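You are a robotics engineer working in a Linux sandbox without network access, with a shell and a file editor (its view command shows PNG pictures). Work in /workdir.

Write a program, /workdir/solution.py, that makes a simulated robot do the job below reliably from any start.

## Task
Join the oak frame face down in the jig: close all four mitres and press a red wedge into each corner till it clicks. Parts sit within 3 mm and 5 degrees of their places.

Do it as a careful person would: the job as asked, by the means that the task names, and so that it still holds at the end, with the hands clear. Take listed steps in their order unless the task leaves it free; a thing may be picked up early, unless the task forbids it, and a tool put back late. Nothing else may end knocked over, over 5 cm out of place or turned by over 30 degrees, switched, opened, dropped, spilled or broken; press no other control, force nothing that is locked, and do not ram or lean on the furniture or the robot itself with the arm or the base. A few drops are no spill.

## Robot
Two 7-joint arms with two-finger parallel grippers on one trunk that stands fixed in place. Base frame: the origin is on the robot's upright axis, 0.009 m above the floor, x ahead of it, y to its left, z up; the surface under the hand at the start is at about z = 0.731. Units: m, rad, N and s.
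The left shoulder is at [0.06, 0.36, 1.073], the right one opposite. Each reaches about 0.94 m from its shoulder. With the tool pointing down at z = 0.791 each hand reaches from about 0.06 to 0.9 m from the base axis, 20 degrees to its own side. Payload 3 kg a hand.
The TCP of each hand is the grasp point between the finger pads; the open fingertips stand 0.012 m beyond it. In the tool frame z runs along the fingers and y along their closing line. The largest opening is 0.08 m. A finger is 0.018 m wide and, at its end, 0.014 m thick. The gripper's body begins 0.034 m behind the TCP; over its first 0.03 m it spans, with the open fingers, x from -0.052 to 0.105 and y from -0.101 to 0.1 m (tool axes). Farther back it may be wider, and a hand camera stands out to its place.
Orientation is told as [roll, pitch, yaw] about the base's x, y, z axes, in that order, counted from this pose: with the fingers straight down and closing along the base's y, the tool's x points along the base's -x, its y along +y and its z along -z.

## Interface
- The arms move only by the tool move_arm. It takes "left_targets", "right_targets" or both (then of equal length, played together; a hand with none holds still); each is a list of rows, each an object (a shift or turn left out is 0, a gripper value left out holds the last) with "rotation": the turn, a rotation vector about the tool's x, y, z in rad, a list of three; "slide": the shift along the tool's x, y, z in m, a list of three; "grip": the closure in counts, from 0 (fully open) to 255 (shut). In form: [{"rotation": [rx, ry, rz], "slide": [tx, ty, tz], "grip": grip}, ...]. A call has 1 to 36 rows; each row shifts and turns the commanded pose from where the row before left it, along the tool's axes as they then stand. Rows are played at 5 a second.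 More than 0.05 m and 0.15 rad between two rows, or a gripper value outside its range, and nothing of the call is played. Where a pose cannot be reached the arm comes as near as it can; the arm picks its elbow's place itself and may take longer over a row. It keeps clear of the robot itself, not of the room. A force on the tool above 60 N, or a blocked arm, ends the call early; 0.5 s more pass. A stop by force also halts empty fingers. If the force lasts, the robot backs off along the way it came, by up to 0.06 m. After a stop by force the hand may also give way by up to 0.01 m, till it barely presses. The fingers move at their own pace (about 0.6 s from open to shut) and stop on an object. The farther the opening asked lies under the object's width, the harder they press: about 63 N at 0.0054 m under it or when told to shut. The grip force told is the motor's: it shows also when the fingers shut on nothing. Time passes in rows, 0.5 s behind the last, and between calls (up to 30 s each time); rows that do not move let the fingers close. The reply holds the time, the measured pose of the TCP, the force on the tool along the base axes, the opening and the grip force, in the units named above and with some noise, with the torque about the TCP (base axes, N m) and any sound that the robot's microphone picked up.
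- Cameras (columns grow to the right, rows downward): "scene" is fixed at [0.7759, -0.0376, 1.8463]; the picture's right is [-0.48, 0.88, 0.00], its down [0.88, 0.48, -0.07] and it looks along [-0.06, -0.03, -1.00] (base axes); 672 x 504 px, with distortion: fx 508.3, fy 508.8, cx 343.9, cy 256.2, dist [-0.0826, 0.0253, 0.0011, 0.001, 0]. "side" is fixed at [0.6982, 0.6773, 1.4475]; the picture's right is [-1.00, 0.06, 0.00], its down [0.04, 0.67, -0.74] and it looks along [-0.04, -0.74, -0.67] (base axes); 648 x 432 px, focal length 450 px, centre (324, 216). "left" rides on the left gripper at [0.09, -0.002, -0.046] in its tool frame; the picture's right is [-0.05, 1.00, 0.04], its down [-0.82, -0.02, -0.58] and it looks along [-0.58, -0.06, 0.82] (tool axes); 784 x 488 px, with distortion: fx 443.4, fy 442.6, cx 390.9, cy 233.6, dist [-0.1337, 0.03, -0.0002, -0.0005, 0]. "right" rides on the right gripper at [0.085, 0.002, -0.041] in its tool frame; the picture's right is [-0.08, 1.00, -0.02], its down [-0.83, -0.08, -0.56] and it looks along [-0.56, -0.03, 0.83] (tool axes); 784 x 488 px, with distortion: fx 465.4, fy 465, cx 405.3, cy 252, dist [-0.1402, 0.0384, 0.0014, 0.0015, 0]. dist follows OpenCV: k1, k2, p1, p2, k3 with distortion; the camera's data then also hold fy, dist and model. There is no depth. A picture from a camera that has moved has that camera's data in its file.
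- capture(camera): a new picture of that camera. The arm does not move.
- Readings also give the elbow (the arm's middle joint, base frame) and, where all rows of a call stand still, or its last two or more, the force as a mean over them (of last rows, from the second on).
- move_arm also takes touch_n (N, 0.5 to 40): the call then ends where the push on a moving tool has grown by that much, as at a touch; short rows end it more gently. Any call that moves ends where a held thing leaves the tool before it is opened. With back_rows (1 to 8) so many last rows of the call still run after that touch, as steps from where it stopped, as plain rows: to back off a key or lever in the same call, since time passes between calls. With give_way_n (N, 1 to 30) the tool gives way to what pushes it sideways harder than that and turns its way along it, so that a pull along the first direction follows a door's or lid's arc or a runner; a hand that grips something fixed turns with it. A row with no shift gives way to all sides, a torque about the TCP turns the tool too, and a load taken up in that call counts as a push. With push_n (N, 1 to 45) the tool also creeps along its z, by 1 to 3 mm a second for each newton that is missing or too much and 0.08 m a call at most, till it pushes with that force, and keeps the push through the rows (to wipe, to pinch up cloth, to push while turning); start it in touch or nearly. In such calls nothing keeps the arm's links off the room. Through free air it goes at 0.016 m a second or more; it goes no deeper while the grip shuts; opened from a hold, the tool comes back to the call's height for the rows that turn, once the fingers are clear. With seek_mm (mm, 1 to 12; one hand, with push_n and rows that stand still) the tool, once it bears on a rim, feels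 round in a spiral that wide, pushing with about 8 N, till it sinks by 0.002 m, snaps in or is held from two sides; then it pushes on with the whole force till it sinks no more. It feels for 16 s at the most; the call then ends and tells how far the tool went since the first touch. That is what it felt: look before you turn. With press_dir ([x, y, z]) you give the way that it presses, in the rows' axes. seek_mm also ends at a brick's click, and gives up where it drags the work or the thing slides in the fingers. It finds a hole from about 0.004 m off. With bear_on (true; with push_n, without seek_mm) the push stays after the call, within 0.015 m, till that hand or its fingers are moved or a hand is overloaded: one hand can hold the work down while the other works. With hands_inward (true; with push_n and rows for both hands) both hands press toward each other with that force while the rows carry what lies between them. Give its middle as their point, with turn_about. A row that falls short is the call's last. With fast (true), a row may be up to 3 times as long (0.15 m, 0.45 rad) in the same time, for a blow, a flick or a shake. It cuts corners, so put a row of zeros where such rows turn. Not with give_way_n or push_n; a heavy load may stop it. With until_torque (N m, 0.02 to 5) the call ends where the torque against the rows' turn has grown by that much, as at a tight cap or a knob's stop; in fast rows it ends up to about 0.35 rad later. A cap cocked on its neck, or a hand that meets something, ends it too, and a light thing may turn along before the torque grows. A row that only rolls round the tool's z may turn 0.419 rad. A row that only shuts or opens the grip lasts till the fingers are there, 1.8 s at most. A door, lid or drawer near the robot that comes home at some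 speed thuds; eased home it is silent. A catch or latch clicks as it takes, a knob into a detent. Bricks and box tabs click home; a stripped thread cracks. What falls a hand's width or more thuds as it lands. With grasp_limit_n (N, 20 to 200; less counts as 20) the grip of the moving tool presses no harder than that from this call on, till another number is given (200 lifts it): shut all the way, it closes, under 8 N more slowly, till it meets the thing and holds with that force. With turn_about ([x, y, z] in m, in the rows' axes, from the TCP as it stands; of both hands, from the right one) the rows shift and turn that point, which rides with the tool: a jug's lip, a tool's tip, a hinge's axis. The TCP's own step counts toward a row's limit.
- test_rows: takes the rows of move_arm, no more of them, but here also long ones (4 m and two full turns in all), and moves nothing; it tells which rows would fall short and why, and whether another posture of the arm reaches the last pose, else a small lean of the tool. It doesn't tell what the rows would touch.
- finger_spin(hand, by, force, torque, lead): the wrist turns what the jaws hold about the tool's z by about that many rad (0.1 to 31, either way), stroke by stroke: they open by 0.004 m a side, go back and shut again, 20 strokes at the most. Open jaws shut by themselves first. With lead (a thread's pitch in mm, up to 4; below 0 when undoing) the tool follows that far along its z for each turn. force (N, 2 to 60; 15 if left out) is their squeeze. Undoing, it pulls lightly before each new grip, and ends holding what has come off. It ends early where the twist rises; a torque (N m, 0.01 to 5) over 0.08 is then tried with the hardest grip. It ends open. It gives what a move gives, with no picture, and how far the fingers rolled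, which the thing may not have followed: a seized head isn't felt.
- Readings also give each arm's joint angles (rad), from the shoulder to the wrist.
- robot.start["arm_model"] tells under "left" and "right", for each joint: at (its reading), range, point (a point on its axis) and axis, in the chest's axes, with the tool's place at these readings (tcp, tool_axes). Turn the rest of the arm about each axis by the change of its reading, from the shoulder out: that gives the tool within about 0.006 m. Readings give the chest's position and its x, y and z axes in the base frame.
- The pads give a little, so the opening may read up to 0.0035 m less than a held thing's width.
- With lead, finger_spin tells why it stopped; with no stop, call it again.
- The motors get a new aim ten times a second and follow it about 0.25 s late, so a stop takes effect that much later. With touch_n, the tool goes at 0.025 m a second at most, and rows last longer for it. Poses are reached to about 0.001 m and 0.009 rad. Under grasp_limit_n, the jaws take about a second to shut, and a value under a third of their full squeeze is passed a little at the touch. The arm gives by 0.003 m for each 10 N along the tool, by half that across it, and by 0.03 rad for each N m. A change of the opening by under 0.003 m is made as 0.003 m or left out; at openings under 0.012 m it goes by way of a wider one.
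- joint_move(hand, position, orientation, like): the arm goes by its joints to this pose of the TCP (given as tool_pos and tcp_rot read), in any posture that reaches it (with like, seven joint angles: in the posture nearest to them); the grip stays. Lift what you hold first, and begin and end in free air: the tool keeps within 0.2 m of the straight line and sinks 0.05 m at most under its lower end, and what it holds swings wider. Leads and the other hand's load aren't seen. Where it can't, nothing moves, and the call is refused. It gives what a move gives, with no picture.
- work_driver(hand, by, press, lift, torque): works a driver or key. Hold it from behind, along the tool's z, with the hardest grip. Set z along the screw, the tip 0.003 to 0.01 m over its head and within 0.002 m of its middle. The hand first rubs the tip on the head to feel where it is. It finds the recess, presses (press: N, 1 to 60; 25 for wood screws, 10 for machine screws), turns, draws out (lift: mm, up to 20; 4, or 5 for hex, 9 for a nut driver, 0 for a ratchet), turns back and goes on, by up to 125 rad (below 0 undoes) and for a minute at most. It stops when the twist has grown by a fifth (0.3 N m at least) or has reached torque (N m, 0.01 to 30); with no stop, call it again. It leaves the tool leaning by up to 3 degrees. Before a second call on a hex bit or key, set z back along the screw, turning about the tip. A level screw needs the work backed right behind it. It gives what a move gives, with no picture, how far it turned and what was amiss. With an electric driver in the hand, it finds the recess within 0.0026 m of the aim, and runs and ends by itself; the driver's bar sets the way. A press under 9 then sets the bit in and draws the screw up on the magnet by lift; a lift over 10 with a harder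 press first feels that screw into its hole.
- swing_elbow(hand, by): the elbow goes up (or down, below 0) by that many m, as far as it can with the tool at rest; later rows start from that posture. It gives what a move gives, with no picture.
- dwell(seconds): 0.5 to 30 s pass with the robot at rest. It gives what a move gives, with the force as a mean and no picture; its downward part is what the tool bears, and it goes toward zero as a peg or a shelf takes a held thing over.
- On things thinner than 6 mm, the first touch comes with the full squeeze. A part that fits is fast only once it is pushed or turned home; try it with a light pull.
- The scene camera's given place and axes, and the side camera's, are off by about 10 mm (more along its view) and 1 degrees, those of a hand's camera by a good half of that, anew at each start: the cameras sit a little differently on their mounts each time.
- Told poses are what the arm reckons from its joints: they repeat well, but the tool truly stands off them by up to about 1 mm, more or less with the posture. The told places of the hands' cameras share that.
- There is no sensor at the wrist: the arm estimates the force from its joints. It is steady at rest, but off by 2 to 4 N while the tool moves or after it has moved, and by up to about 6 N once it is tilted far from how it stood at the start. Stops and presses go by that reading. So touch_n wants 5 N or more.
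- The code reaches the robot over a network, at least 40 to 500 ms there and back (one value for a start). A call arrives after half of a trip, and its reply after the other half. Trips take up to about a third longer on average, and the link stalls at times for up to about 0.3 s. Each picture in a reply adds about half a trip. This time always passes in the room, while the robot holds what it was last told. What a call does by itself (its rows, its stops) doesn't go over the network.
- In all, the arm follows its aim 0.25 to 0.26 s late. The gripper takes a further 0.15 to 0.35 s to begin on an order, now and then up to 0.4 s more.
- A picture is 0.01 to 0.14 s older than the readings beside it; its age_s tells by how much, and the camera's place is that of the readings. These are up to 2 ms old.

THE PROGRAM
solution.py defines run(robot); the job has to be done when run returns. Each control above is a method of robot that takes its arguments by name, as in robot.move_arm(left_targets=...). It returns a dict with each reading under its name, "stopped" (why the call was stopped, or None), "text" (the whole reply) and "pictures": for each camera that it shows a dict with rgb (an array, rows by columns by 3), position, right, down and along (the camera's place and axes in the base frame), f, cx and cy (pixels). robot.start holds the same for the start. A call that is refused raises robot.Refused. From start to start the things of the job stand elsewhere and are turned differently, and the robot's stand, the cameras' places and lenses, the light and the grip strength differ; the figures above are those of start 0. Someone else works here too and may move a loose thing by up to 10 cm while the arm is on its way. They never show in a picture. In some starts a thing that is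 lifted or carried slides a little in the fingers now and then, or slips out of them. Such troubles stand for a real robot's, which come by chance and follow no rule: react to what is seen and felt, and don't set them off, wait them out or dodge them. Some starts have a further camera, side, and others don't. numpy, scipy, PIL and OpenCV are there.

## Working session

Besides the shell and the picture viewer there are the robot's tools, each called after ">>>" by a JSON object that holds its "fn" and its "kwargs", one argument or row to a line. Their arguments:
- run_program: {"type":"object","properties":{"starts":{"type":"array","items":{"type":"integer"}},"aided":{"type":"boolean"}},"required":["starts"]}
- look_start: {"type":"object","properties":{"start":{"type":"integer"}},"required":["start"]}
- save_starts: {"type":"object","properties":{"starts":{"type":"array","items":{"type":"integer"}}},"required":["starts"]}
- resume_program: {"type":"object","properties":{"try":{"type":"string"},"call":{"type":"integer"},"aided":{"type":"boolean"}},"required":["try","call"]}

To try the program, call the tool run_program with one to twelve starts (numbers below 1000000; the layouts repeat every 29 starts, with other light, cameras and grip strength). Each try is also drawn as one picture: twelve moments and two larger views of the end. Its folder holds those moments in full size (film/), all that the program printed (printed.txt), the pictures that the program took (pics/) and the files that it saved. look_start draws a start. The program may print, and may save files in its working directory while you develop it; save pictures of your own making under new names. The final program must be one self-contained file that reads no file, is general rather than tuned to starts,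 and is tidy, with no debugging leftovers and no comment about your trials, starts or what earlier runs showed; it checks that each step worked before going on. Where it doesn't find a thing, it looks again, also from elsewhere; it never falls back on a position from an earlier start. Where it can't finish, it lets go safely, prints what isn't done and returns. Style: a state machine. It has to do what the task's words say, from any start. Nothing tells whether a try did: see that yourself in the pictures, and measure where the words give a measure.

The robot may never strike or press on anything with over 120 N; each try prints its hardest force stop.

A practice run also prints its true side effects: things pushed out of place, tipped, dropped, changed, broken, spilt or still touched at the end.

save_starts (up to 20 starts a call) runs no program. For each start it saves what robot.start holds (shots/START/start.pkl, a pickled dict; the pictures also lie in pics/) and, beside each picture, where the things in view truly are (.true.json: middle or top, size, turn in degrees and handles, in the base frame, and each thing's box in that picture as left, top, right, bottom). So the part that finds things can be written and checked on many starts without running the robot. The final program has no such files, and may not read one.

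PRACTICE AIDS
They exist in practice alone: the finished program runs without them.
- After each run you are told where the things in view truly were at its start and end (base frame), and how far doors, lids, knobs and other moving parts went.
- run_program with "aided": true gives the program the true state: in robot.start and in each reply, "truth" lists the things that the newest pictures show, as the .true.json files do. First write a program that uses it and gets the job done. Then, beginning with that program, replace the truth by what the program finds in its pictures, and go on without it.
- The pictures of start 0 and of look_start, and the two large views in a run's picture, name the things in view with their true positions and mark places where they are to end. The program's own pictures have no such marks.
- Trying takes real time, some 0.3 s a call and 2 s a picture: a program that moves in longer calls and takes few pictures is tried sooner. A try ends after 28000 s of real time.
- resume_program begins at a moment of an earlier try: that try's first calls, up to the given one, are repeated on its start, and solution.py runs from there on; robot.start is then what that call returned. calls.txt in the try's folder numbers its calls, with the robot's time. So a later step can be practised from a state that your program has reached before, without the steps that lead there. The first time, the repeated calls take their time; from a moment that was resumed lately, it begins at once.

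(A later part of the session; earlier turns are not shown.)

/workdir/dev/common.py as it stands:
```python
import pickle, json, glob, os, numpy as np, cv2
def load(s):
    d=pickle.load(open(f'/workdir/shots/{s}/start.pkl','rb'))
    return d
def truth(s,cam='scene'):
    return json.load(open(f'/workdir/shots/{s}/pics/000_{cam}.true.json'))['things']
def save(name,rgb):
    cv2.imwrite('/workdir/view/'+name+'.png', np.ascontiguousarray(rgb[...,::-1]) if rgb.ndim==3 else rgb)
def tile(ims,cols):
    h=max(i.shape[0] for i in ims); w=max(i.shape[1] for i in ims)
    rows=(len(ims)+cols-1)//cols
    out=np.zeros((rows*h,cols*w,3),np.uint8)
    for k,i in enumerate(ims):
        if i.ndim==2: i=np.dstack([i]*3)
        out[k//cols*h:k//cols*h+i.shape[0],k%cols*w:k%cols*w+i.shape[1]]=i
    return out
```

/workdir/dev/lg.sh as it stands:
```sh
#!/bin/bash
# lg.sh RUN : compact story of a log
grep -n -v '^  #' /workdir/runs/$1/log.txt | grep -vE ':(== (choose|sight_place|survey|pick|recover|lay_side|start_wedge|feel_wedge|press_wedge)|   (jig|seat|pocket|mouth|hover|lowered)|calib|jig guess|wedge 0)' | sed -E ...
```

>>> {"fn": "run_program", "kwargs": {
  "starts": [603,605,606,607,580,583,586,588,592,593,608,596],
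  "aided": true
}}

```text
start 603: the program ran to its end; ended at 1007 s after 589 calls; force stops 0; side effects: none; picture: runs/025_start603/film.png
truly, at the start (base frame, m): frame jig middle [0.644, -0.173, 0.744], turned -24.0 degrees; long oak side middle [0.783, 0.209, 0.75], turned -17.0 degrees; short oak side middle [0.715, 0.17, 0.75], turned 19.0 degrees; long oak side middle [0.699, -0.515, 0.75], turned -143.0 degrees; short oak side middle [0.741, 0.07, 0.75], turned -179.0 degrees; red corner wedge middle [0.616, 0.116, 0.746], turned -65.0 degrees; red corner wedge middle [0.555, 0.213, 0.746], turned -115.0 degrees; red corner wedge middle [0.544, 0.168, 0.746], turned -89.0 degrees; red corner wedge middle [0.636, 0.068, 0.746], turned 121.0 degrees; long side board middle [0.665, -0.464, 0.736], turned -69.0 degrees; short side board middle [0.666, 0.153, 0.736], turned -111.0 degrees
truly, at the end (base frame, m): frame jig middle [0.648, -0.169, 0.744], turned -26.0 degrees; long oak side middle [0.621, -0.225, 0.755], turned -26.0 degrees; short oak side middle [0.725, -0.206, 0.755], turned 64.0 degrees; long oak side middle [0.675, -0.112, 0.755], turned 154.0 degrees; short oak side middle [0.571, -0.131, 0.755], turned -116.0 degrees; red corner wedge middle [0.699, -0.266, 0.759], turned 155.0 degrees; red corner wedge middle [0.597, -0.071, 0.759], turned -26.0 degrees; red corner wedge middle [0.756, -0.148, 0.759], turned 65.0 degrees; red corner wedge middle [0.54, -0.189, 0.759], turned -116.0 degrees
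choose: no long side is in sight and within reach
sight_place: the pocket is not where it should be
The frame is joined and all four wedges are home.
calls 589 pics 113 t=1006 real 658 cpu 48

start 605: the program ran to its end; ended at 2938 s after 1949 calls; force stops 0; side effects: none; picture: runs/025_start605/film.png
truly, at the start (base frame, m): frame jig middle [0.69, -0.064, 0.755], turned -180.0 degrees; long oak side middle [0.703, 0.299, 0.762], turned 170.0 degrees; short oak side middle [0.729, -0.278, 0.762], turned 25.0 degrees; long oak side middle [0.732, 0.208, 0.762], turned -159.0 degrees; short oak side middle [0.758, -0.398, 0.762], turned 179.0 degrees; red corner wedge middle [0.568, -0.295, 0.757], turned 109.0 degrees; red corner wedge middle [0.633, -0.437, 0.757], turned -113.0 degrees; red corner wedge middle [0.666, -0.247, 0.757], turned 10.0 degrees; red corner wedge middle [0.789, -0.444, 0.757], turned 105.0 degrees; long side board middle [0.706, 0.232, 0.745], turned -75.0 degrees
truly, at the end (base frame, m): frame jig middle [0.689, -0.065, 0.755], turned -180.0 degrees; long oak side middle [0.689, 0.007, 0.768], turned -180.0 degrees; short oak side middle [0.788, -0.064, 0.768], turned 90.0 degrees; long oak side middle [0.69, -0.136, 0.768], turned 0.0 degrees; short oak side middle [0.591, -0.065, 0.768], turned -90.0 degrees; red corner wedge middle [0.791, -0.139, 0.772], turned 0.0 degrees; red corner wedge middle [0.791, 0.01, 0.772], turned -90.0 degrees; red corner wedge middle [0.588, 0.01, 0.772], turned 0.0 degrees; red corner wedge middle [0.588, -0.14, 0.772], turned 90.0 degrees
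lay_side: the left arm stopped on its way
pick: the short side is not where it was
pick: the short side is not where it was
pick: the short side is not where it was
pick: the short side is not where it was
pick: the short side is not where it was
pick: the fingers missed the short side
press_wedge: a wedge did not click
lay_aside: the right arm stopped on its way
press_wedge: a wedge did not click
lay_aside: the left arm stopped on its way
lay_aside: the right hand could not rise
start_wedge: the right hand could not rise
Not done: the long side at (0, 67) mm in the jig
calls 1949 pics 331 t=2938 real 1930 cpu 165

start 606: the program ran to its end; ended at 689 s after 473 calls; force stops 0; side effects: none; picture: runs/025_start606/film.png
truly, at the start (base frame, m): frame jig middle [0.707, -0.135, 0.76], turned -173.0 degrees; long oak side middle [0.711, -0.502, 0.768], turned 11.0 degrees; short oak side middle [0.8, -0.313, 0.758], turned 5.0 degrees; long oak side middle [0.697, -0.408, 0.768], turned 8.0 degrees; short oak side middle [0.688, 0.234, 0.768], turned 171.0 degrees; red corner wedge middle [0.658, 0.284, 0.763], turned 40.0 degrees; red corner wedge middle [0.827, 0.17, 0.763], turned 176.0 degrees; red corner wedge middle [0.59, 0.186, 0.763], turned 177.0 degrees; red corner wedge middle [0.68, 0.102, 0.763], turned 80.0 degrees; short side board middle [0.691, 0.168, 0.752], turned 51.0 degrees; long side board middle [0.709, -0.437, 0.752], turned 96.0 degrees
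truly, at the end (base frame, m): frame jig middle [0.707, -0.135, 0.76], turned -173.0 degrees; long oak side middle [0.715, -0.201, 0.772], turned 7.0 degrees; short oak side middle [0.616, -0.146, 0.772], turned -83.0 degrees; long oak side middle [0.699, -0.069, 0.772], turned -173.0 degrees; short oak side middle [0.798, -0.123, 0.772], turned 97.0 degrees; red corner wedge middle [0.605, -0.077, 0.777], turned -173.0 degrees; red corner wedge middle [0.622, -0.215, 0.777], turned -83.0 degrees; red corner wedge middle [0.792, -0.054, 0.777], turned 97.0 degrees; red corner wedge middle [0.809, -0.192, 0.777], turned 7.0 degrees
The frame is joined and all four wedges are home.
calls 473 pics 84 t=689 real 473 cpu 28

start 607: the program ran to its end; ended at 653 s after 461 calls; force stops 0; side effects: none; picture: runs/025_start607/film.png
truly, at the start (base frame, m): frame jig middle [0.68, -0.041, 0.742], turned -167.0 degrees; long oak side middle [0.629, 0.39, 0.75], turned -34.0 degrees; short oak side middle [0.759, -0.266, 0.75], turned 172.0 degrees; long oak side middle [0.617, 0.23, 0.75], turned -165.0 degrees; short oak side middle [0.865, -0.365, 0.75], turned -56.0 degrees; red corner wedge middle [0.6, -0.229, 0.746], turned 145.0 degrees; red corner wedge middle [0.675, -0.347, 0.746], turned 102.0 degrees; red corner wedge middle [0.703, -0.397, 0.746], turned 141.0 degrees; red corner wedge middle [0.641, -0.412, 0.746], turned 53.0 degrees; long side board middle [0.611, 0.285, 0.735], turned -67.0 degrees; short side board middle [0.741, -0.3, 0.735], turned -83.0 degrees
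truly, at the end (base frame, m): frame jig middle [0.68, -0.041, 0.742], turned -167.0 degrees; long oak side middle [0.667, 0.02, 0.754], turned -167.0 degrees; short oak side middle [0.766, -0.022, 0.754], turned 103.0 degrees; long oak side middle [0.695, -0.103, 0.754], turned 13.0 degrees; short oak side middle [0.596, -0.061, 0.754], turned -77.0 degrees; red corner wedge middle [0.783, -0.086, 0.758], turned 13.0 degrees; red corner wedge middle [0.578, 0.003, 0.758], turned 13.0 degrees; red corner wedge middle [0.608, -0.126, 0.758], turned -77.0 degrees; red corner wedge middle [0.754, 0.043, 0.758], turned -77.0 degrees
The frame is joined and all four wedges are home.
calls 461 pics 77 t=653 real 471 cpu 27

start 580: the program ran to its end; ended at 937 s after 527 calls; force stops 0; side effects: none; picture: runs/025_start580/film.png
truly, at the start (base frame, m): frame jig middle [0.735, -0.061, 0.744], turned 152.0 degrees; long oak side middle [0.793, -0.421, 0.751], turned -169.0 degrees; short oak side middle [0.705, 0.183, 0.751], turned 0.0 degrees; long oak side middle [0.845, -0.284, 0.751], turned -21.0 degrees; short oak side middle [0.923, -0.418, 0.751], turned -89.0 degrees; red corner wedge middle [0.794, 0.203, 0.746], turned 85.0 degrees; red corner wedge middle [0.77, 0.314, 0.746], turned 126.0 degrees; red corner wedge middle [0.743, 0.107, 0.746], turned 45.0 degrees; red corner wedge middle [0.795, 0.29, 0.746], turned 104.0 degrees; short side board middle [0.747, 0.21, 0.736], turned 81.0 degrees; long side board middle [0.824, -0.349, 0.736], turned 81.0 degrees
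truly, at the end (base frame, m): frame jig middle [0.735, -0.061, 0.744], turned 152.0 degrees; long oak side middle [0.764, -0.005, 0.755], turned 152.0 degrees; short oak side middle [0.812, -0.102, 0.755], turned 62.0 degrees; long oak side middle [0.705, -0.117, 0.755], turned -28.0 degrees; short oak side middle [0.658, -0.021, 0.755], turned -118.0 degrees; red corner wedge middle [0.784, -0.161, 0.759], turned 152.0 degrees; red corner wedge middle [0.686, 0.039, 0.759], turned -28.0 degrees; red corner wedge middle [0.845, -0.044, 0.759], turned 63.0 degrees; red corner wedge middle [0.625, -0.078, 0.759], turned -118.0 degrees
The frame is joined and all four wedges are home.
calls 527 pics 88 t=937 real 635 cpu 37

start 583: the program ran to its end; ended at 1181 s after 744 calls; force stops 0; side effects: none; picture: runs/025_start583/film.png
truly, at the start (base frame, m): frame jig middle [0.684, 0.013, 0.754], turned 81.0 degrees; long oak side middle [0.748, 0.318, 0.76], turned 172.0 degrees; short oak side middle [0.817, -0.243, 0.76], turned 0.0 degrees; long oak side middle [0.743, 0.262, 0.76], turned -16.0 degrees; short oak side middle [0.851, -0.322, 0.76], turned 173.0 degrees; red corner wedge middle [0.713, -0.372, 0.755], turned -138.0 degrees; red corner wedge middle [0.686, -0.269, 0.755], turned 140.0 degrees; red corner wedge middle [0.664, -0.168, 0.747], turned 119.0 degrees; red corner wedge middle [0.808, -0.393, 0.747], turned -7.0 degrees; long side board middle [0.748, 0.301, 0.744], turned -88.0 degrees; short side board middle [0.786, -0.27, 0.744], turned -79.0 degrees
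truly, at the end (base frame, m): frame jig middle [0.683, 0.013, 0.754], turned 82.0 degrees; long oak side middle [0.755, 0.003, 0.767], turned 82.0 degrees; short oak side middle [0.698, 0.112, 0.767], turned 172.0 degrees; long oak side middle [0.611, 0.024, 0.767], turned -98.0 degrees; short oak side middle [0.669, -0.085, 0.767], turned -8.0 degrees; red corner wedge middle [0.593, -0.077, 0.772], turned -98.0 degrees; red corner wedge middle [0.743, -0.099, 0.772], turned -8.0 degrees; red corner wedge middle [0.624, 0.126, 0.772], turned -9.0 degrees; red corner wedge middle [0.773, 0.104, 0.772], turned -98.0 degrees
pick: the fingers met something beside the short side
press_wedge: a wedge did not click
The frame is joined and all four wedges are home.
calls 744 pics 119 t=1181 real 827 cpu 46

start 586: the program ran to its end; ended at 1066 s after 761 calls; force stops 0; side effects: none; picture: runs/025_start586/film.png
truly, at the start (base frame, m): frame jig middle [0.587, -0.147, 0.756], turned 76.0 degrees; long oak side middle [0.738, 0.171, 0.764], turned 158.0 degrees; short oak side middle [0.647, 0.067, 0.764], turned 175.0 degrees; long oak side middle [0.586, -0.345, 0.764], turned -6.0 degrees; short oak side middle [0.708, 0.121, 0.764], turned -13.0 degrees; red corner wedge middle [0.692, -0.004, 0.759], turned -132.0 degrees; red corner wedge middle [0.62, 0.205, 0.759], turned -31.0 degrees; red corner wedge middle [0.548, 0.057, 0.759], turned 75.0 degrees; red corner wedge middle [0.538, -0.552, 0.753], turned -15.0 degrees; short side board middle [0.684, 0.101, 0.748], turned 72.0 degrees; long side board middle [0.606, -0.442, 0.748], turned 88.0 degrees
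truly, at the end (base frame, m): frame jig middle [0.583, -0.145, 0.756], turned 76.0 degrees; long oak side middle [0.518, -0.129, 0.768], turned -104.0 degrees; short oak side middle [0.605, -0.056, 0.768], turned 166.0 degrees; long oak side middle [0.648, -0.161, 0.768], turned 76.0 degrees; short oak side middle [0.561, -0.234, 0.768], turned -14.0 degrees; red corner wedge middle [0.493, -0.22, 0.772], turned 76.0 degrees; red corner wedge middle [0.628, -0.253, 0.772], turned -14.0 degrees; red corner wedge middle [0.538, -0.037, 0.772], turned -14.0 degrees; red corner wedge middle [0.673, -0.07, 0.772], turned 76.0 degrees
press_wedge: a wedge did not click
The frame is joined and all four wedges are home.
calls 761 pics 127 t=1066 real 789 cpu 44

start 588: the program ran to its end; ended at 1938 s after 1128 calls; force stops 0; side effects: none; picture: runs/025_start588/film.png
truly, at the start (base frame, m): frame jig middle [0.755, -0.104, 0.758], turned -82.0 degrees; long oak side middle [0.776, -0.406, 0.765], turned -158.0 degrees; short oak side middle [0.745, 0.154, 0.765], turned 12.0 degrees; long oak side middle [0.743, 0.083, 0.765], turned 10.0 degrees; short oak side middle [0.724, 0.221, 0.765], turned 31.0 degrees; red corner wedge middle [0.837, -0.259, 0.752], turned -76.0 degrees; red corner wedge middle [0.849, 0.207, 0.761], turned -139.0 degrees; red corner wedge middle [0.833, -0.481, 0.756], turned 49.0 degrees; red corner wedge middle [0.772, 0.284, 0.761], turned -155.0 degrees; short side board middle [0.764, 0.196, 0.75], turned 111.0 degrees; long side board middle [0.796, -0.369, 0.75], turned 84.0 degrees
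truly, at the end (base frame, m): frame jig middle [0.755, -0.104, 0.758], turned -82.0 degrees; long oak side middle [0.69, -0.112, 0.77], turned -82.0 degrees; short oak side middle [0.768, -0.193, 0.77], turned 8.0 degrees; long oak side middle [0.82, -0.095, 0.77], turned 98.0 degrees; short oak side middle [0.743, -0.014, 0.77], turned -172.0 degrees; red corner wedge middle [0.836, -0.187, 0.775], turned -173.0 degrees; red corner wedge middle [0.7, -0.205, 0.775], turned -82.0 degrees; red corner wedge middle [0.811, -0.002, 0.775], turned -82.0 degrees; red corner wedge middle [0.675, -0.021, 0.775], turned -172.0 degrees
pick: the fingers met something beside the long side
lay_aside: the left arm stopped on its way
press_wedge: a wedge did not click
lay_aside: the left hand stopped on its way down
start_wedge: the right arm stopped on its way
start_wedge: the right arm stopped on its way
start_wedge: the wedge does not go into its pocket
The frame is joined and all four wedges are home.
calls 1128 pics 189 t=1938 real 1254 cpu 61

start 592: the program ran to its end; ended at 602 s after 430 calls; force stops 0; side effects: none; picture: runs/025_start592/film.png
truly, at the start (base frame, m): frame jig middle [0.652, -0.022, 0.756], turned -91.0 degrees; long oak side middle [0.674, 0.326, 0.763], turned 78.0 degrees; short oak side middle [0.773, -0.229, 0.762], turned 174.0 degrees; long oak side middle [0.538, 0.186, 0.763], turned 46.0 degrees; short oak side middle [0.79, -0.345, 0.762], turned 143.0 degrees; red corner wedge middle [0.772, -0.187, 0.758], turned 52.0 degrees; red corner wedge middle [0.658, -0.219, 0.758], turned 86.0 degrees; red corner wedge middle [0.696, -0.294, 0.758], turned 141.0 degrees; red corner wedge middle [0.667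, -0.407, 0.749], turned -59.0 degrees; long side board middle [0.673, 0.265, 0.748], turned 84.0 degrees; short side board middle [0.74, -0.288, 0.747], turned -93.0 degrees
truly, at the end (base frame, m): frame jig middle [0.652, -0.022, 0.756], turned -91.0 degrees; long oak side middle [0.587, -0.02, 0.767], turned -91.0 degrees; short oak side middle [0.654, 0.068, 0.767], turned 179.0 degrees; long oak side middle [0.718, -0.023, 0.767], turned 89.0 degrees; short oak side middle [0.65, -0.112, 0.767], turned -1.0 degrees; red corner wedge middle [0.582, -0.113, 0.772], turned 89.0 degrees; red corner wedge middle [0.718, -0.116, 0.772], turned 179.0 degrees; red corner wedge middle [0.586, 0.073, 0.772], turned 178.0 degrees; red corner wedge middle [0.723, 0.069, 0.772], turned -91.0 degrees
The frame is joined and all four wedges are home.
calls 430 pics 81 t=602 real 423 cpu 28

start 593: the program ran to its end; ended at 728 s after 474 calls; force stops 0; side effects: none; picture: runs/025_start593/film.png
truly, at the start (base frame, m): frame jig middle [0.752, -0.185, 0.762], turned -174.0 degrees; long oak side middle [0.758, -0.493, 0.768], turned -157.0 degrees; short oak side middle [0.666, 0.061, 0.769], turned -11.0 degrees; long oak side middle [0.764, -0.383, 0.768], turned 180.0 degrees; short oak side middle [0.682, 0.16, 0.769], turned 152.0 degrees; red corner wedge middle [0.608, 0.02, 0.764], turned 149.0 degrees; red corner wedge middle [0.681, 0.205, 0.764], turned 107.0 degrees; red corner wedge middle [0.801, 0.16, 0.764], turned 172.0 degrees; red corner wedge middle [0.666, 0.007, 0.764], turned -143.0 degrees; short side board middle [0.703, 0.099, 0.753], turned 82.0 degrees
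truly, at the end (base frame, m): frame jig middle [0.752, -0.185, 0.762], turned -174.0 degrees; long oak side middle [0.76, -0.256, 0.774], turned 6.0 degrees; short oak side middle [0.655, -0.195, 0.774], turned -84.0 degrees; long oak side middle [0.745, -0.114, 0.774], turned -174.0 degrees; short oak side middle [0.85, -0.174, 0.774], turned 96.0 degrees; red corner wedge middle [0.861, -0.248, 0.779], turned 6.0 degrees; red corner wedge middle [0.845, -0.1, 0.779], turned 96.0 degrees; red corner wedge middle [0.66, -0.27, 0.779], turned 95.0 degrees; red corner wedge middle [0.643, -0.121, 0.779], turned 6.0 degrees
The frame is joined and all four wedges are home.
calls 474 pics 85 t=728 real 489 cpu 27

start 608: the program ran to its end; ended at 823 s after 545 calls; force stops 0; side effects: none; picture: runs/025_start608/film.png
truly, at the start (base frame, m): frame jig middle [0.774, -0.084, 0.757], turned -85.0 degrees; long oak side middle [0.877, -0.399, 0.764], turned -36.0 degrees; short oak side middle [0.807, -0.312, 0.764], turned -171.0 degrees; long oak side middle [0.814, 0.106, 0.763], turned -2.0 degrees; short oak side middle [0.842, 0.251, 0.764], turned -7.0 degrees; red corner wedge middle [0.697, -0.42, 0.76], turned -134.0 degrees; red corner wedge middle [0.748, -0.361, 0.76], turned 166.0 degrees; red corner wedge middle [0.759, -0.454, 0.76], turned -41.0 degrees; red corner wedge middle [0.677, -0.289, 0.76], turned 51.0 degrees; long side board middle [0.825, 0.214, 0.748], turned -106.0 degrees
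truly, at the end (base frame, m): frame jig middle [0.774, -0.084, 0.757], turned -85.0 degrees; long oak side middle [0.705, -0.09, 0.77], turned -85.0 degrees; short oak side middle [0.765, 0.01, 0.77], turned -175.0 degrees; long oak side middle [0.842, -0.078, 0.77], turned 95.0 degrees; short oak side middle [0.782, -0.179, 0.77], turned 5.0 degrees; red corner wedge middle [0.854, -0.176, 0.774], turned 5.0 degrees; red corner wedge middle [0.693, 0.007, 0.774], turned -175.0 degrees; red corner wedge middle [0.71, -0.188, 0.774], turned 95.0 degrees; red corner wedge middle [0.837, 0.019, 0.774], turned -85.0 degrees
lay_side: the short side does not lie true in its seat
pick: the short side is not where it was
The frame is joined and all four wedges are home.
calls 545 pics 95 t=823 real 590 cpu 36

start 596: the program ran to its end; ended at 1235 s after 888 calls; force stops 0; side effects: none; picture: runs/025_start596/film.png
truly, at the start (base frame, m): frame jig middle [0.571, -0.202, 0.744], turned 13.0 degrees; long oak side middle [0.73, -0.482, 0.752], turned -25.0 degrees; short oak side middle [0.737, -0.409, 0.752], turned 1.0 degrees; long oak side middle [0.614, 0.09, 0.752], turned 155.0 degrees; short oak side middle [0.71, 0.179, 0.752], turned -7.0 degrees; red corner wedge middle [0.767, 0.04, 0.747], turned -121.0 degrees; red corner wedge middle [0.73, -0.579, 0.737], turned 29.0 degrees; red corner wedge middle [0.822, 0.102, 0.747], turned 45.0 degrees; red corner wedge middle [0.573, -0.565, 0.747], turned 120.0 degrees; short side board middle [0.721, 0.104, 0.735], turned 62.0 degrees; long side board middle [0.676, -0.473, 0.735], turned 109.0 degrees
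truly, at the end (base frame, m): frame jig middle [0.571, -0.202, 0.744], turned 13.0 degrees; long oak side middle [0.587, -0.272, 0.757], turned 13.0 degrees; short oak side middle [0.667, -0.179, 0.757], turned 103.0 degrees; long oak side middle [0.555, -0.131, 0.757], turned -167.0 degrees; short oak side middle [0.721, 0.145, 0.759], turned -26.0 degrees; red corner wedge middle [0.767, 0.04, 0.747], turned -121.0 degrees; red corner wedge middle [0.73, -0.579, 0.737], turned 29.0 degrees; red corner wedge middle [0.822, 0.102, 0.747], turned 45.0 degrees; red corner wedge middle [0.573, -0.565, 0.747], turned 120.0 degrees
lay_side: the left hand could not rise
choose: no short side is in sight and within reach
choose: no short side is in sight and within reach
choose: no short side is in sight and within reach
choose: no short side is in sight and within reach
Not done: the short side at (-92, 0) mm in the jig; the wedge at (95, 70) mm in the jig; the wedge at (95, -70) mm in the jig; the wedge at (-95, 70) mm in the jig; the wedge at (-95, -70) mm in the jig
calls 888 pics 181 t=1235 real 795 cpu 104
```

```bash
cd /workdir && dev/lg.sh 025_start605 150 | grep -v 'press [0-9]' | head -190
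```

```text
1:== find_jig
8:== calibrate
78:== fit_jig
99: adopt short side p=[728.7 -277.0 759.5] rpy=[-0. 0. 26.3] sup=0.5 err [-0.2 0.9 -2.4 1.4]
106: adopt short side p=[758.6 -398.0 759.3] rpy=[0. -0. 179.4] sup=0.6 err [0.6 -0. -2.6 0.5]
114: adopt wedge p=[790.2 -443.5 755.1] rpy=[-0. 0. 151.7] sup=0.5 err [1.2 0.4 -1.9 1.8]
123: adopt wedge p=[632.5 -436.5 754.3] rpy=[-90. 0. 112.9] sup=0.4 err [-0.4 0.4 -2.6 0.9]
132: adopt wedge p=[567.9 -294.0 757.9] rpy=[-0. 0. 154.6] sup=0.5 err [-0.1 1. 0.9 0.6]
140: adopt wedge p=[665.9 -246.7 754.6] rpy=[-0. 0. 55.7] sup=0.5 err [-0. 0.2 -2.3 0.8]
156: adopt long side p=[731.3 207.2 762.1] rpy=[0. -0. -159.0] sup=0.7 err [-0.7 -0.8 0.1 -0. ]
157: adopt long side p=[702.6 298.5 761.4] rpy=[-0. 0. 169.3] sup=0.6 err [-0.4 -0.5 -0.5 -0.6]
161: plan right short side p=[728.7 -277.0 759.5] rpy=[-0. 0. 26.3] sup=0.5 grip [-16.0 -3.7 12. ] [0. -0. 0.] [40.9 40.9] short side p=[0. 0. 0.] rpy
182: held 0.6 [0.4 -0.4 -0.7] [0.0 -0.3 -0.1] err [-2.8 1.2 1.5 0.8]
183: SLID
189: pushed [0.2 -1.7 1.0] 2.854343844575926
216: plan left long side p=[702.6 298.5 761.4] rpy=[-0. 0. 169.3] sup=0.6 grip [-32.0 -3.7 12. ] [0. -0. 0.] [40.9 40.9] long side p=[0. 0. 0.] rpy=[0
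236: held 0.6 [0.3 -0.4 -0.1] [-0.0 -0.1 -0.2] err [-0.4 0.8 -0.9 -0.2]
242: pushed [0.3 -2.5 -0.0] 2.854343844576264
260: plan left long side p=[731.3 207.2 762.1] rpy=[0. -0. -159.0] sup=0.7 grip [-51.2 -3.7 12. ] [0. -0. 0.] [40.9 40.9] long side p=[0. 0. 0.] rpy=[
276:!! the left arm stopped on its way
308: adopt short side p=[706.2 124.6 767.3] rpy=[-3.8 2.6 -132.2] sup=0.5 err [-81.8 188.7 -0.6 137.8]
397: plan left short side p=[706.2 124.6 767.3] rpy=[-3.8 2.6 -132.2] sup=0.5 grip [-16.0 -3.7 12. ] [0. -0. 0.] [40.9 40.9] short side p=[0. 0. 0.] r
413:!! the short side is not where it was
442: adopt short side p=[705.7 124.3 766.4] rpy=[-3.4 2.4 -132.1] sup=0.5 err [-82.3 188.3 -1.5 137.8]
532: plan left short side p=[705.7 124.3 766.4] rpy=[-3.4 2.4 -132.1] sup=0.5 grip [-16.0 -3.7 12. ] [0. -0. 0.] [40.9 40.9] short side p=[0. 0. 0.] r
548:!! the short side is not where it was
577: adopt short side p=[706.3 124.6 767.6 ] rpy=[-3.4 2.2 -132.1] sup=0.5 err [-81.7 188.7 -0.4 137.8]
674: plan left short side p=[706.3 124.6 767.6 ] rpy=[-3.4 2.2 -132.1] sup=0.5 grip [-16.0 -3.7 12. ] [0. -0. 0.] [40.9 40.9] short side p=[0. 0. 0.] 
690:!! the short side is not where it was
719: adopt short side p=[706.2 124.5 767.1] rpy=[-3.5 2.4 -132.1] sup=0.5 err [-81.7 188.6 -0.8 137.8]
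810: plan left short side p=[706.2 124.5 767.1] rpy=[-3.5 2.4 -132.1] sup=0.5 grip [-16.0 -3.7 12. ] [0. -0. 0.] [40.9 40.9] short side p=[0. 0. 0.] r
826:!! the short side is not where it was
855: adopt short side p=[705.6 124.3 766.9] rpy=[-3.6 2.5 -132.1] sup=0.5 err [-82.3 188.4 -1.1 137.8]
939: plan left short side p=[705.6 124.3 766.9] rpy=[-3.6 2.5 -132.1] sup=0.5 grip [-16.0 -3.7 12. ] [0. -0. 0.] [40.9 40.9] short side p=[0. 0. 0.] r
955:!! the short side is not where it was
984: adopt long side p=[721.8 142.8 760.8] rpy=[-0. -0. -132.0] sup=0.5 err [-1.1 1.9 -1.2 0.9]
1003: plan left long side p=[721.8 142.8 760.8] rpy=[-0. -0. -132.0] sup=0.5 grip [-51.2 -3.7 12. ] [0. -0. 0.] [40.9 40.9] long side p=[0. 0. 0.] rpy
1029: held 0.6 [0.1 -0.3 -0.2] [-0.0 -0.2 0.0] err [0. 0.3 -0.1 0.1]
1035: pushed [0.1 -0.9 0.3] 2.854343844576744
1067: plan right short side p=[758.6 -398.0 759.3] rpy=[0. -0. 179.4] sup=0.6 grip [16.0 -3.7 12. ] [0. -0. 0.] [40.9 40.9] short side p=[0. 0. 0.] rp
1079:!! the fingers missed the short side
1107: adopt short side p=[759.0 -396.8 759.3] rpy=[0. -0. 179.1] sup=0.5 err [1.1 0.1 -2.7 1.2]
1111: plan right short side p=[759.0 -396.8 759.3] rpy=[0. -0. 179.1] sup=0.5 grip [0. -3.7 12. ] [0. -0. 0.] [40.9 40.9] short side p=[0. 0. 0.] rpy=
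1128: held 0.5 [0.3 0.2 -2.4] [-0.4 -1.7 0.1 ] err [-2.4 -0.5 2.3 0.6]
1129: SLID
1135: pushed [-0.4 0.7 8.6] 2.454343844577085
1149:== settle_side
1173: plan right wedge p=[632.5 -436.5 754.3] rpy=[-90. 0. 112.9] sup=0.4 grip [0. -10.7 0. ] [90. -0. 0.] [31.3 31.3] wedge p=[509.4 150. 747.3] rpy=
1185:== lay_aside
1193: heldw err [2.8 0.6 -0.1 0.3]
1207: adopt wedge p=[510.5 149.4 745.0] rpy=[-180. 0. 90.3] sup=0.5 err [-1.5 0.4 -3. 1.4]
1211: plan left wedge p=[510.5 149.4 745.0] rpy=[-180. 0. 90.3] sup=0.5 grip [0. 8.9 -12.9] [-160. 0. 0.] [31.3 31.3] wedge p=[506.2 150. 749.5 ] rpy=
1235:== lay_aside
1243: heldw err [-0.6 -0.4 0.2 -22.9]
1257: adopt wedge p=[508.3 149.9 748.0] rpy=[-90. 0. 89.8] sup=0.6 err [0.3 -0.1 0.1 -46.1]
1261: plan right wedge p=[508.3 149.9 748.0] rpy=[-90. 0. 89.8] sup=0.6 grip [0. -12.9 8.9] [70. -0. 0.] [31.3 31.3] wedge p=[507.1 152.2 749.5] rpy=[
1284:== lay_aside
1291: heldw err [1.2 -1. 3. -86.9]
1305: adopt wedge p=[507.4 151.6 745.4] rpy=[-0. 0. 44.0] sup=0.5 err [-1.5 0.7 -2.6 -89.9]
1320: plan right wedge p=[507.4 151.6 745.4] rpy=[-0. 0. 44.0] sup=0.5 grip [0. -2.0 11.8] [10. -0. 0.] [31.3 31.3] wedge p=[0.0 -0. 3.3] rpy=[0. 0. 0
1337: heldw err [-1. 1.6 1. -89.1]
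1343: SEEK [-1.0 0.9 0.9]
1360: proud -0.6 wood 2.2
1394: proud -0.1 wood 1.8
1396:!! a wedge did not click
1418: plan left long side p=[688.5 8.7 765.4] rpy=[0.1 0.1 -179.1] sup=0.0 grip [-32.0 -3.7 12. ] [0. -0. 0.] [40.9 40.9] long side p=[509.7 0. 752.3]
1442:== lay_aside
1449: held 0.5 [0.3 -0.7 3.2 ] [-0.0 3.6 -0.0] err [-0.5 0.8 -3.9 0.2]
1450: SLID
1464: adopt long side p=[508.5 -0.6 752.4] rpy=[0. -0. -89.9] sup=0.6 err [-0.5 -0.6 -0.5 0.1]
1465: adopt wedge p=[505.2 100.8 756.4] rpy=[-180. 0. -134.9] sup=0.6 err [-0.8 -1.2 -0.6 -89.9]
1484: plan right wedge p=[505.2 100.8 756.4] rpy=[-180. 0. -134.9] sup=0.6 grip [-12.5 0. -10.7] [0. -180. 0.] [19.9 23.5] wedge p=[479.8 210. 747.4] 
1504:== lay_aside
1511: heldw err [-0.8 1.5 1.1 89.8]
1527: adopt wedge p=[479.3 209.9 745.9] rpy=[180. 0. 89.9] sup=0.6 err [-1.7 0.9 -2.1 -89.1]
1548: plan left long side p=[508.5 -0.6 752.4] rpy=[0. -0. -89.9] sup=0.6 grip [-32.0 -3.7 12. ] [0. -0. 0.] [40.9 40.9] long side p=[0. 0. 0.] rpy=[0
1566: held 0.6 [0.1 -0.7 -0.6] [-0.3 -0.0 -0.0] err [-0.2 1. 0.5 0.1]
1572: pushed [-0.0 -1.8 -0.1] 2.354343844576733
1591: plan left wedge p=[479.3 209.9 745.9] rpy=[180. 0. 89.9] sup=0.6 grip [0. 7.1 -13.4] [-152. 0. 0.] [31.3 31.3] wedge p=[506.2 150. 749.5 ] rpy=[
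1610:== lay_aside
1618: heldw err [-0.3 0.1 0.3 -66.2]
1632: adopt wedge p=[506.5 149.9 748.1] rpy=[-90. 0. 88.7] sup=0.5 err [-0.5 -0.1 0.2 -46.3]
1636: plan right wedge p=[506.5 149.9 748.1] rpy=[-90. 0. 88.7] sup=0.5 grip [0. -12.9 8.9] [70. -0. 0.] [31.3 31.3] wedge p=[507.1 152.2 749.5] rpy=[
1659:== lay_aside
1663:!! the right arm stopped on its way
1693: adopt wedge p=[483.1 161.7 746.5] rpy=[-90. -0. 152.3] sup=0.6 err [-1.9 0.8 -1.5 -43.6]
1696: plan left wedge p=[483.1 161.7 746.5] rpy=[-90. -0. 152.3] sup=0.6 grip [0. -13.1 5.1] [52. -0. 0.] [27.7 31.3] wedge p=[476.6 150. 749.5] rpy=[
1720:== lay_aside
1727: heldw err [0.3 -0.1 -0.2 -87.8]
1742: adopt wedge p=[474.6 149.6 747.6] rpy=[-0. 0. 89.8] sup=0.7 
1760: plan right wedge p=[474.6 149.6 747.6] rpy=[-0. 0. 89.8] sup=0.7 grip [0. -2.0 11.8] [10. -0. 0.] [31.3 31.3] wedge p=[0.0 0. 3.3] rpy=[0. 0. 0.
1787: heldw err [-1.8 2.6 0.9 90. ]
1808: proud -0.1 wood 2.1
1842: proud 0.1 wood 2.1
1844:!! a wedge did not click
1866: plan right long side p=[688.8 8.5 765.3] rpy=[0.1 0.2 -179.1] sup=0.0 grip [32.0 -3.7 12. ] [0. -0. 0.] [40.9 40.9] long side p=[509.9 0. 752.3]
1883:== lay_aside
1889: held 0.6 [0.4 0.3 2.2] [0.1 3.2 -0.2] err [-1.9 0.9 -1.6 0.1]
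1890: SLID
1904: adopt long side p=[509.5 -1.1 749.5 ] rpy=[0. -0. -89.7] sup=0.5 err [-0.4 0.8 -3.5 0.3]
1905: adopt wedge p=[505.8 100.2 753.4] rpy=[-180. -0. -134.7] sup=0.5 err [-2.1 0.3 -3.5 -89.7]
1919: plan left wedge p=[505.8 100.2 753.4] rpy=[-180. -0. -134.7] sup=0.5 grip [-12.5 0. -12. ] [0. 180. -0.] [19.9 23.5] wedge p=[481.2 240. 748.6] 
1941:== lay_aside
1946:!! the left arm stopped on its way
1982: adopt wedge p=[541.0 158.7 748. ] rpy=[-90. 0. 67.8] sup=0.6 err [0.1 -0.2 -0. -46.2]
1986: plan right long side p=[509.5 -1.1 749.5 ] rpy=[0. -0. -89.7] sup=0.5 grip [32.0 -3.7 12. ] [0. -0. 0.] [40.9 40.9] long side p=[0. 0. 0.] rpy=[
2006: held 0.6 [-0.8 0.0 -3.9] [-0.6 -1.8 -0.1] err [1. 1.1 2.7 0.8]
2007: SLID
2013: pushed [-0.0 -0.1 4.1] 2.554343844576417
2029: plan right wedge p=[541.0 158.7 748. ] rpy=[-90. 0. 67.8] sup=0.6 grip [0. -10.7 -0. ] [90. 0. 0.] [31.3 31.3] wedge p=[479.8 150. 747.3] rpy=[-
2046:== lay_aside
2052: heldw err [0.8 1.5 0.6 -45. ]
2066: adopt wedge p=[478.7 149.0 744.4 ] rpy=[-90. -0. 91.3] sup=0.6 err [-1.2 0.1 -3.6 -43.7]
2070: plan right wedge p=[478.7 149.0 744.4 ] rpy=[-90. -0. 91.3] sup=0.6 grip [0. -12.6 4.6] [70. -0. 0.] [27.7 27.7] wedge p=[476.6 150. 749.5] rpy=
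2081:== lay_aside
2084:!! the right hand could not rise
2115: adopt wedge p=[391.0 135.4 745.0] rpy=[-0. -0. 84.6] sup=0.5 err [-0.9 0.5 -3. 0.6]
2129: plan right wedge p=[391.0 135.4 745.0] rpy=[-0. -0. 84.6] sup=0.5 grip [0. -2.0 11.8] [10. -0. 0.] [31.3 31.3] wedge p=[0.0 0.0 3.3] rpy=[0. 0. 
2142:!! the right hand could not rise
2175: adopt wedge p=[445.9 133.0 747.7 ] rpy=[-90. 0. 78.2] sup=0.6 err [-0. 0.1 -0.3 -45.7]
2178: plan right wedge p=[445.9 133.0 747.7 ] rpy=[-90. 0. 78.2] sup=0.6 grip [0. -13.1 5.1] [52. -0. 0.] [31.3 31.3] wedge p=[476.4 150. 749.5] rpy=[
2203:== lay_aside
2210: heldw err [-3.3 -1.3 4.1 -2.1]
2230: adopt wedge p=[482.8 150.2 747.4] rpy=[0. 0. 82.9] sup=0.6 err [-0.2 -0.8 -0.6 -1.1]
2248: plan right wedge p=[482.8 150.2 747.4] rpy=[0. 0. 82.9] sup=0.6 grip [0. -2.3 13.2] [10. -0. 0.] [31.3 31.3] wedge p=[0.0 0. 3.3] rpy=[0. 0. 0.]
2275: heldw err [-1.2 1.8 0.4 0.6]
2281: SEEK [-1.8 -0.8 -0.1]
2298: proud 0.8 wood 2.0
2317: plan right wedge p=[567.9 -294.0 757.9] rpy=[-0. 0. 154.6] sup=0.5 grip [0. -0. 10.7] [0. -0. 0.] [31.3 31.3] wedge p=[0. -0.0 3.3] rpy=[0. 0. 0
2335: heldw err [2.1 1.9 0.9 -0. ]
2341: SEEK [0.7 1.0 0.1]
2350: proud 1.1 wood 2.3
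2362: plan right wedge p=[665.9 -246.7 754.6] rpy=[-0. 0. 55.7] sup=0.5 grip [0. -0. 10.7] [0. -0. 0.] [31.3 31.3] wedge p=[-0. 0.0 3.3] rpy=[0. 0. 18
2379: heldw err [1.2 0.6 2.4 0.1]
2392: proud 1.2 wood 3.3
2406: plan right wedge p=[790.2 -443.5 755.1] rpy=[-0. 0. 151.7] sup=0.5 grip [0. -0. 10.7] [0. -0. 0.] [31.3 31.3] wedge p=[-0.0 -0. 3.3] rpy=[0. 0. 
2424: heldw err [0.5 1.2 -2.2 0. ]
2430: SEEK [0.0 -0.1 0.2]
2439: proud 0.9 wood 3.0
2490:== check_frame
2504:== leave
```

```bash
cd /workdir && for r in runs/025_start*; do echo $r; grep -E '^calib|^   jig' $r/log.txt | head -3 | cut -c1-200; done; cat dev/pics.py dev/data.py
```

```text
runs/025_start580
calib 1001 0.23825245 [  0.27   3.03   1.46  -0.8    7.44  -0.55 731.06] 0.12594736647418558
calib 1294 0.32899654 [ -4.19   3.17 -13.83  -8.72   6.65   5.92 731.78] 0.15790887873434745
   jig jig p=[734.43 -61.03 745.25] rpy=[ -0.    -0.02 152.25] s=0.9438 sup=0.72 err [-0.6 -0.   0.3  0.2]
runs/025_start583
calib 1426 0.47046202 [  0.48   1.96  -7.1   -4.8   -9.53   7.08 739.92] 0.0698952632380706
calib 1262 0.3589182 [ -2.28   0.49 -13.66  -9.08   2.89   0.57 739.58] 0.12508682431897067
   jig jig p=[684.03  13.76 754.96] rpy=[-0.02  0.   81.54] s=1.0810 sup=0.77 err [ 0.   0.8 -0.   0.5]
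runs/025_start586
calib 1400 0.27701497 [ -1.27   2.51   1.65  -4.14   7.6  -12.47 743.71] 0.2172557961744523
calib 1046 0.25368875 [ -1.32  -1.02   4.91   0.17  -0.84  10.87 743.31] 0.16479057897136884
   jig jig p=[ 586.73 -146.77  757.74] rpy=[ 0.    0.   75.85] s=0.9919 sup=0.75 err [-0.3  0.2  0.7 -0.2]
runs/025_start588
calib 906 0.24953236 [  1.64  -0.49  -4.48  -2.65   5.52   5.   745.44] 0.17868668467532767
calib 1398 0.09368245 [ -1.92   2.78   4.5    2.88   5.71  -3.88 745.53] 0.13224549313448075
   jig jig p=[ 754.48 -104.58  758.67] rpy=[ 0.02  0.05 97.63] s=0.9785 sup=0.66 err [-0.5 -0.6 -0.3 -0.4]
runs/025_start592
calib 813 0.25575733 [ -0.66   1.33   7.7    3.42   0.88  -0.64 742.65] 0.11028351860162267
calib 1397 0.2730757 [  2.42  -1.94   2.41  -5.    -9.96  -3.85 743.66] 0.19311861546966735
   jig jig p=[651.95 -22.08 756.02] rpy=[ 0.02  0.03 88.95] s=0.9768 sup=0.70 err [-0.1 -0.1 -1.  -0. ]
runs/025_start593
calib 829 0.24378367 [ -4.93   2.25   1.14   2.04  -4.64   2.43 749.11] 0.17340351648696337
calib 1360 0.21899559 [ -3.92  -2.3    0.9   -2.06   5.23   3.49 747.73] 0.13039908143813728
   jig jig p=[ 751.63 -184.06  762.5 ] rpy=[-0.01  0.01  6.26] s=1.0655 sup=0.73 err [-0.4  0.9 -0.5  0.3]
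runs/025_start596
calib 1041 0.37159473 [ -0.13   0.43  -2.62  -2.18  -3.45  -7.6  730.17] 0.09431093633720244
calib 227 0.44600767 [ -1.15  -5.84   3.25   0.78   2.9    3.61 728.91] 0.06782708656546954
   jig jig p=[ 569.96 -202.35  743.51] rpy=[-0.01  0.01 13.09] s=1.0714 sup=0.70 err [-1.  -0.3 -1.5  0.1]
runs/025_start603
calib 834 0.33561176 [ -5.75  -0.67 -12.26   3.88   4.31  -0.87 730.78] 0.13094164677319303
calib 1118 0.31432635 [ -3.69  -3.78  -5.23   8.97   4.83  -6.44 731.77] 0.15222889320309907
   jig jig p=[ 643.58 -173.1   744.42] rpy=[ -0.01  -0.01 156.47] s=0.9325 sup=0.69 err [-0.4 -0.1 -0.6  0.5]
runs/025_start605
calib 1409 0.31394672 [  2.61   5.28  -5.81   2.   -11.11   7.58 741.07] 0.15584682906425243
calib 1401 0.15921734 [ -0.75  -2.58  -1.44 -13.9    3.55  -8.09 740.12] 0.3341848978442724
   jig jig p=[689.36 -62.08 753.75] rpy=[-0.03  0.04  0.98] s=1.0679 sup=0.63 err [-0.6  1.9 -2.3  1. ]
runs/025_start606
calib 1116 0.15593426 [  2.99  -3.46  -0.35   0.89  -5.31  10.95 747.25] 0.10507545479453845
calib 1345 0.12024172 [  6.72   1.14   0.85 -11.1    2.62   9.36 747.13] 0.13085948682731163
   jig jig p=[ 707.26 -135.19  761.62] rpy=[-0.01  0.    7.  ] s=0.9886 sup=0.74 err [ 0.3 -0.2  0.6 -0. ]
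runs/025_start607
calib 1408 0.29905415 [ -0.17  -3.01   0.49  -5.6    3.31   3.47 730.51] 0.16453647579584008
calib 1181 0.38620526 [  6.1   -0.85   5.88  -4.15   2.8   13.99 730.03] 0.15407145159063163
   jig jig p=[680.5  -41.6  742.87] rpy=[-0.    0.02 13.01] s=0.9452 sup=0.72 err [ 0.5 -0.6 -0.1  0. ]
runs/025_start608
calib 1017 0.2043147 [ -3.67   0.78   4.73   7.49  -8.12  -0.93 745.03] 0.16723729453046315
calib 1364 0.3383162 [ -0.04  -2.86   4.     3.77   5.62  -3.86 744.08] 0.13760327219575208
   jig jig p=[773.75 -84.74 757.63] rpy=[ 0.02  0.02 94.97] s=1.0327 sup=0.81 err [-0.3 -0.7 -0.4 -0. ]
# python pics.py RUN idx... [-c cols] [-s scale] -> view/p.png
import sys,argparse
from common import *
ap=argparse.ArgumentParser(); ap.add_argument('run'); ap.add_argument('idx',nargs='+',type=int); ap.add_argument('-c',type=int,default=2); ap.add_argument('-s',type=float,default=1); ap.add_argument('-b',nargs=4,type=int); ap.add_argument('-o',default='p')
a=ap.parse_args()
d=pickle.load(open(glob.glob('/workdir/runs/%s*/log.pkl'%a.run)[0],'rb'))['pics']
ims=[]
for i in a.idx:
    im=np.array(d[i]['pic']['rgb'])
    if a.b: im=im[a.b[1]:a.b[3],a.b[0]:a.b[2]]
    im=cv2.resize(im,None,fx=a.s,fy=a.s,interpolation=cv2.INTER_CUBIC if a.s>1 else cv2.INTER_AREA)
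    cv2.putText(im,str(i),(4,18),0,.6,(0,255,255),2); ims.append(im)
save(a.o,tile(ims,a.c)); print(len(d))
from lib import *
import time
STARTS=[0,3,6,8,12,19,24,26,28,45,49,52]
class Fake:
    def __init__(s,st): s.start=st
def dataset(s):
    d=pickle.load(open(f'/workdir/runs/011_start{s}/log.pkl','rb')); G={}
    r=Fake(load(0))
    for i,p in enumerate(d['pics']):
        h=p['cam']
        if h=='scene': G['scene']=[View(p['pic'])]; continue
        a=Arm(r,h); a.reply=p['read']; a.correction=Pose(*d[h][:2]); a.move=lambda **k:0; r.capture=lambda camera:{'pictures':{h:p['pic']}}
        v=a.look(); v.cam=h
        G.setdefault(d['tags'][i],[]).append(v)
    tr=d['pics'][0]['truth']; sc=tr[0]['size'][0]/.26
    T=[from_truth(t,sc) for t in tr if 'board' not in t['name']]
    for t,u in zip(T,tr): t.tilt=u['tilt']
    return G,T,(d['left'][2]+d['right'][2])/2,sc
def err(f,t,sym=2*np.pi):
    return np.r_[(f.pose.p-t.pose.p)*1000,np.degrees((heading(f.pose.R[:,0])-heading(t.pose.R[:,0])+sym/2)%sym-sym/2)]
import lib
lib.log=lambda *a:None
def runviews(run):
    d=pickle.load(open(glob.glob(f'/workdir/runs/{run}*/log.pkl')[0],'rb')); r=Fake(load(0)); V=[]; A={h:Arm(r,h) for h in('left','right')}
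    for p in d['pics']:
        h=p['cam']
        if h not in A: V.append(View(p['pic'])); continue
        a=A[h]; a.reply=p['read']; a.correction=Pose(*d[h][:2]); a.wood=d[h][3]; a.table=d[h][2]; a.move=lambda **k:0; r.capture=lambda camera:{'pictures':{h:p['pic']}}
        v=a.look(); v.tool=a.tool; v.truth=p['truth']; v.n=p['n']; V.append(v)
    return V
def drops():
    r=Fake(load(0)); out=[]
    for x in pickle.load(open('/workdir/dev/drops.pkl','rb')):
        V=[]
        for p in x['pics']:
            h=p['cam']; a=Arm(r,h); a.reply=p['read']; a.correction=Pose(*x[h][:2]); a.wood=x[h][3]; a.table=x[h][2]; a.move=lambda **k:0; r.capture=lambda camera:{'pictures':{h:p['pic']}}
            v=a.look(); v.truth=p['truth']; V.append(v)
        out.append((x['t'],x['sc'],V))
    return out
```

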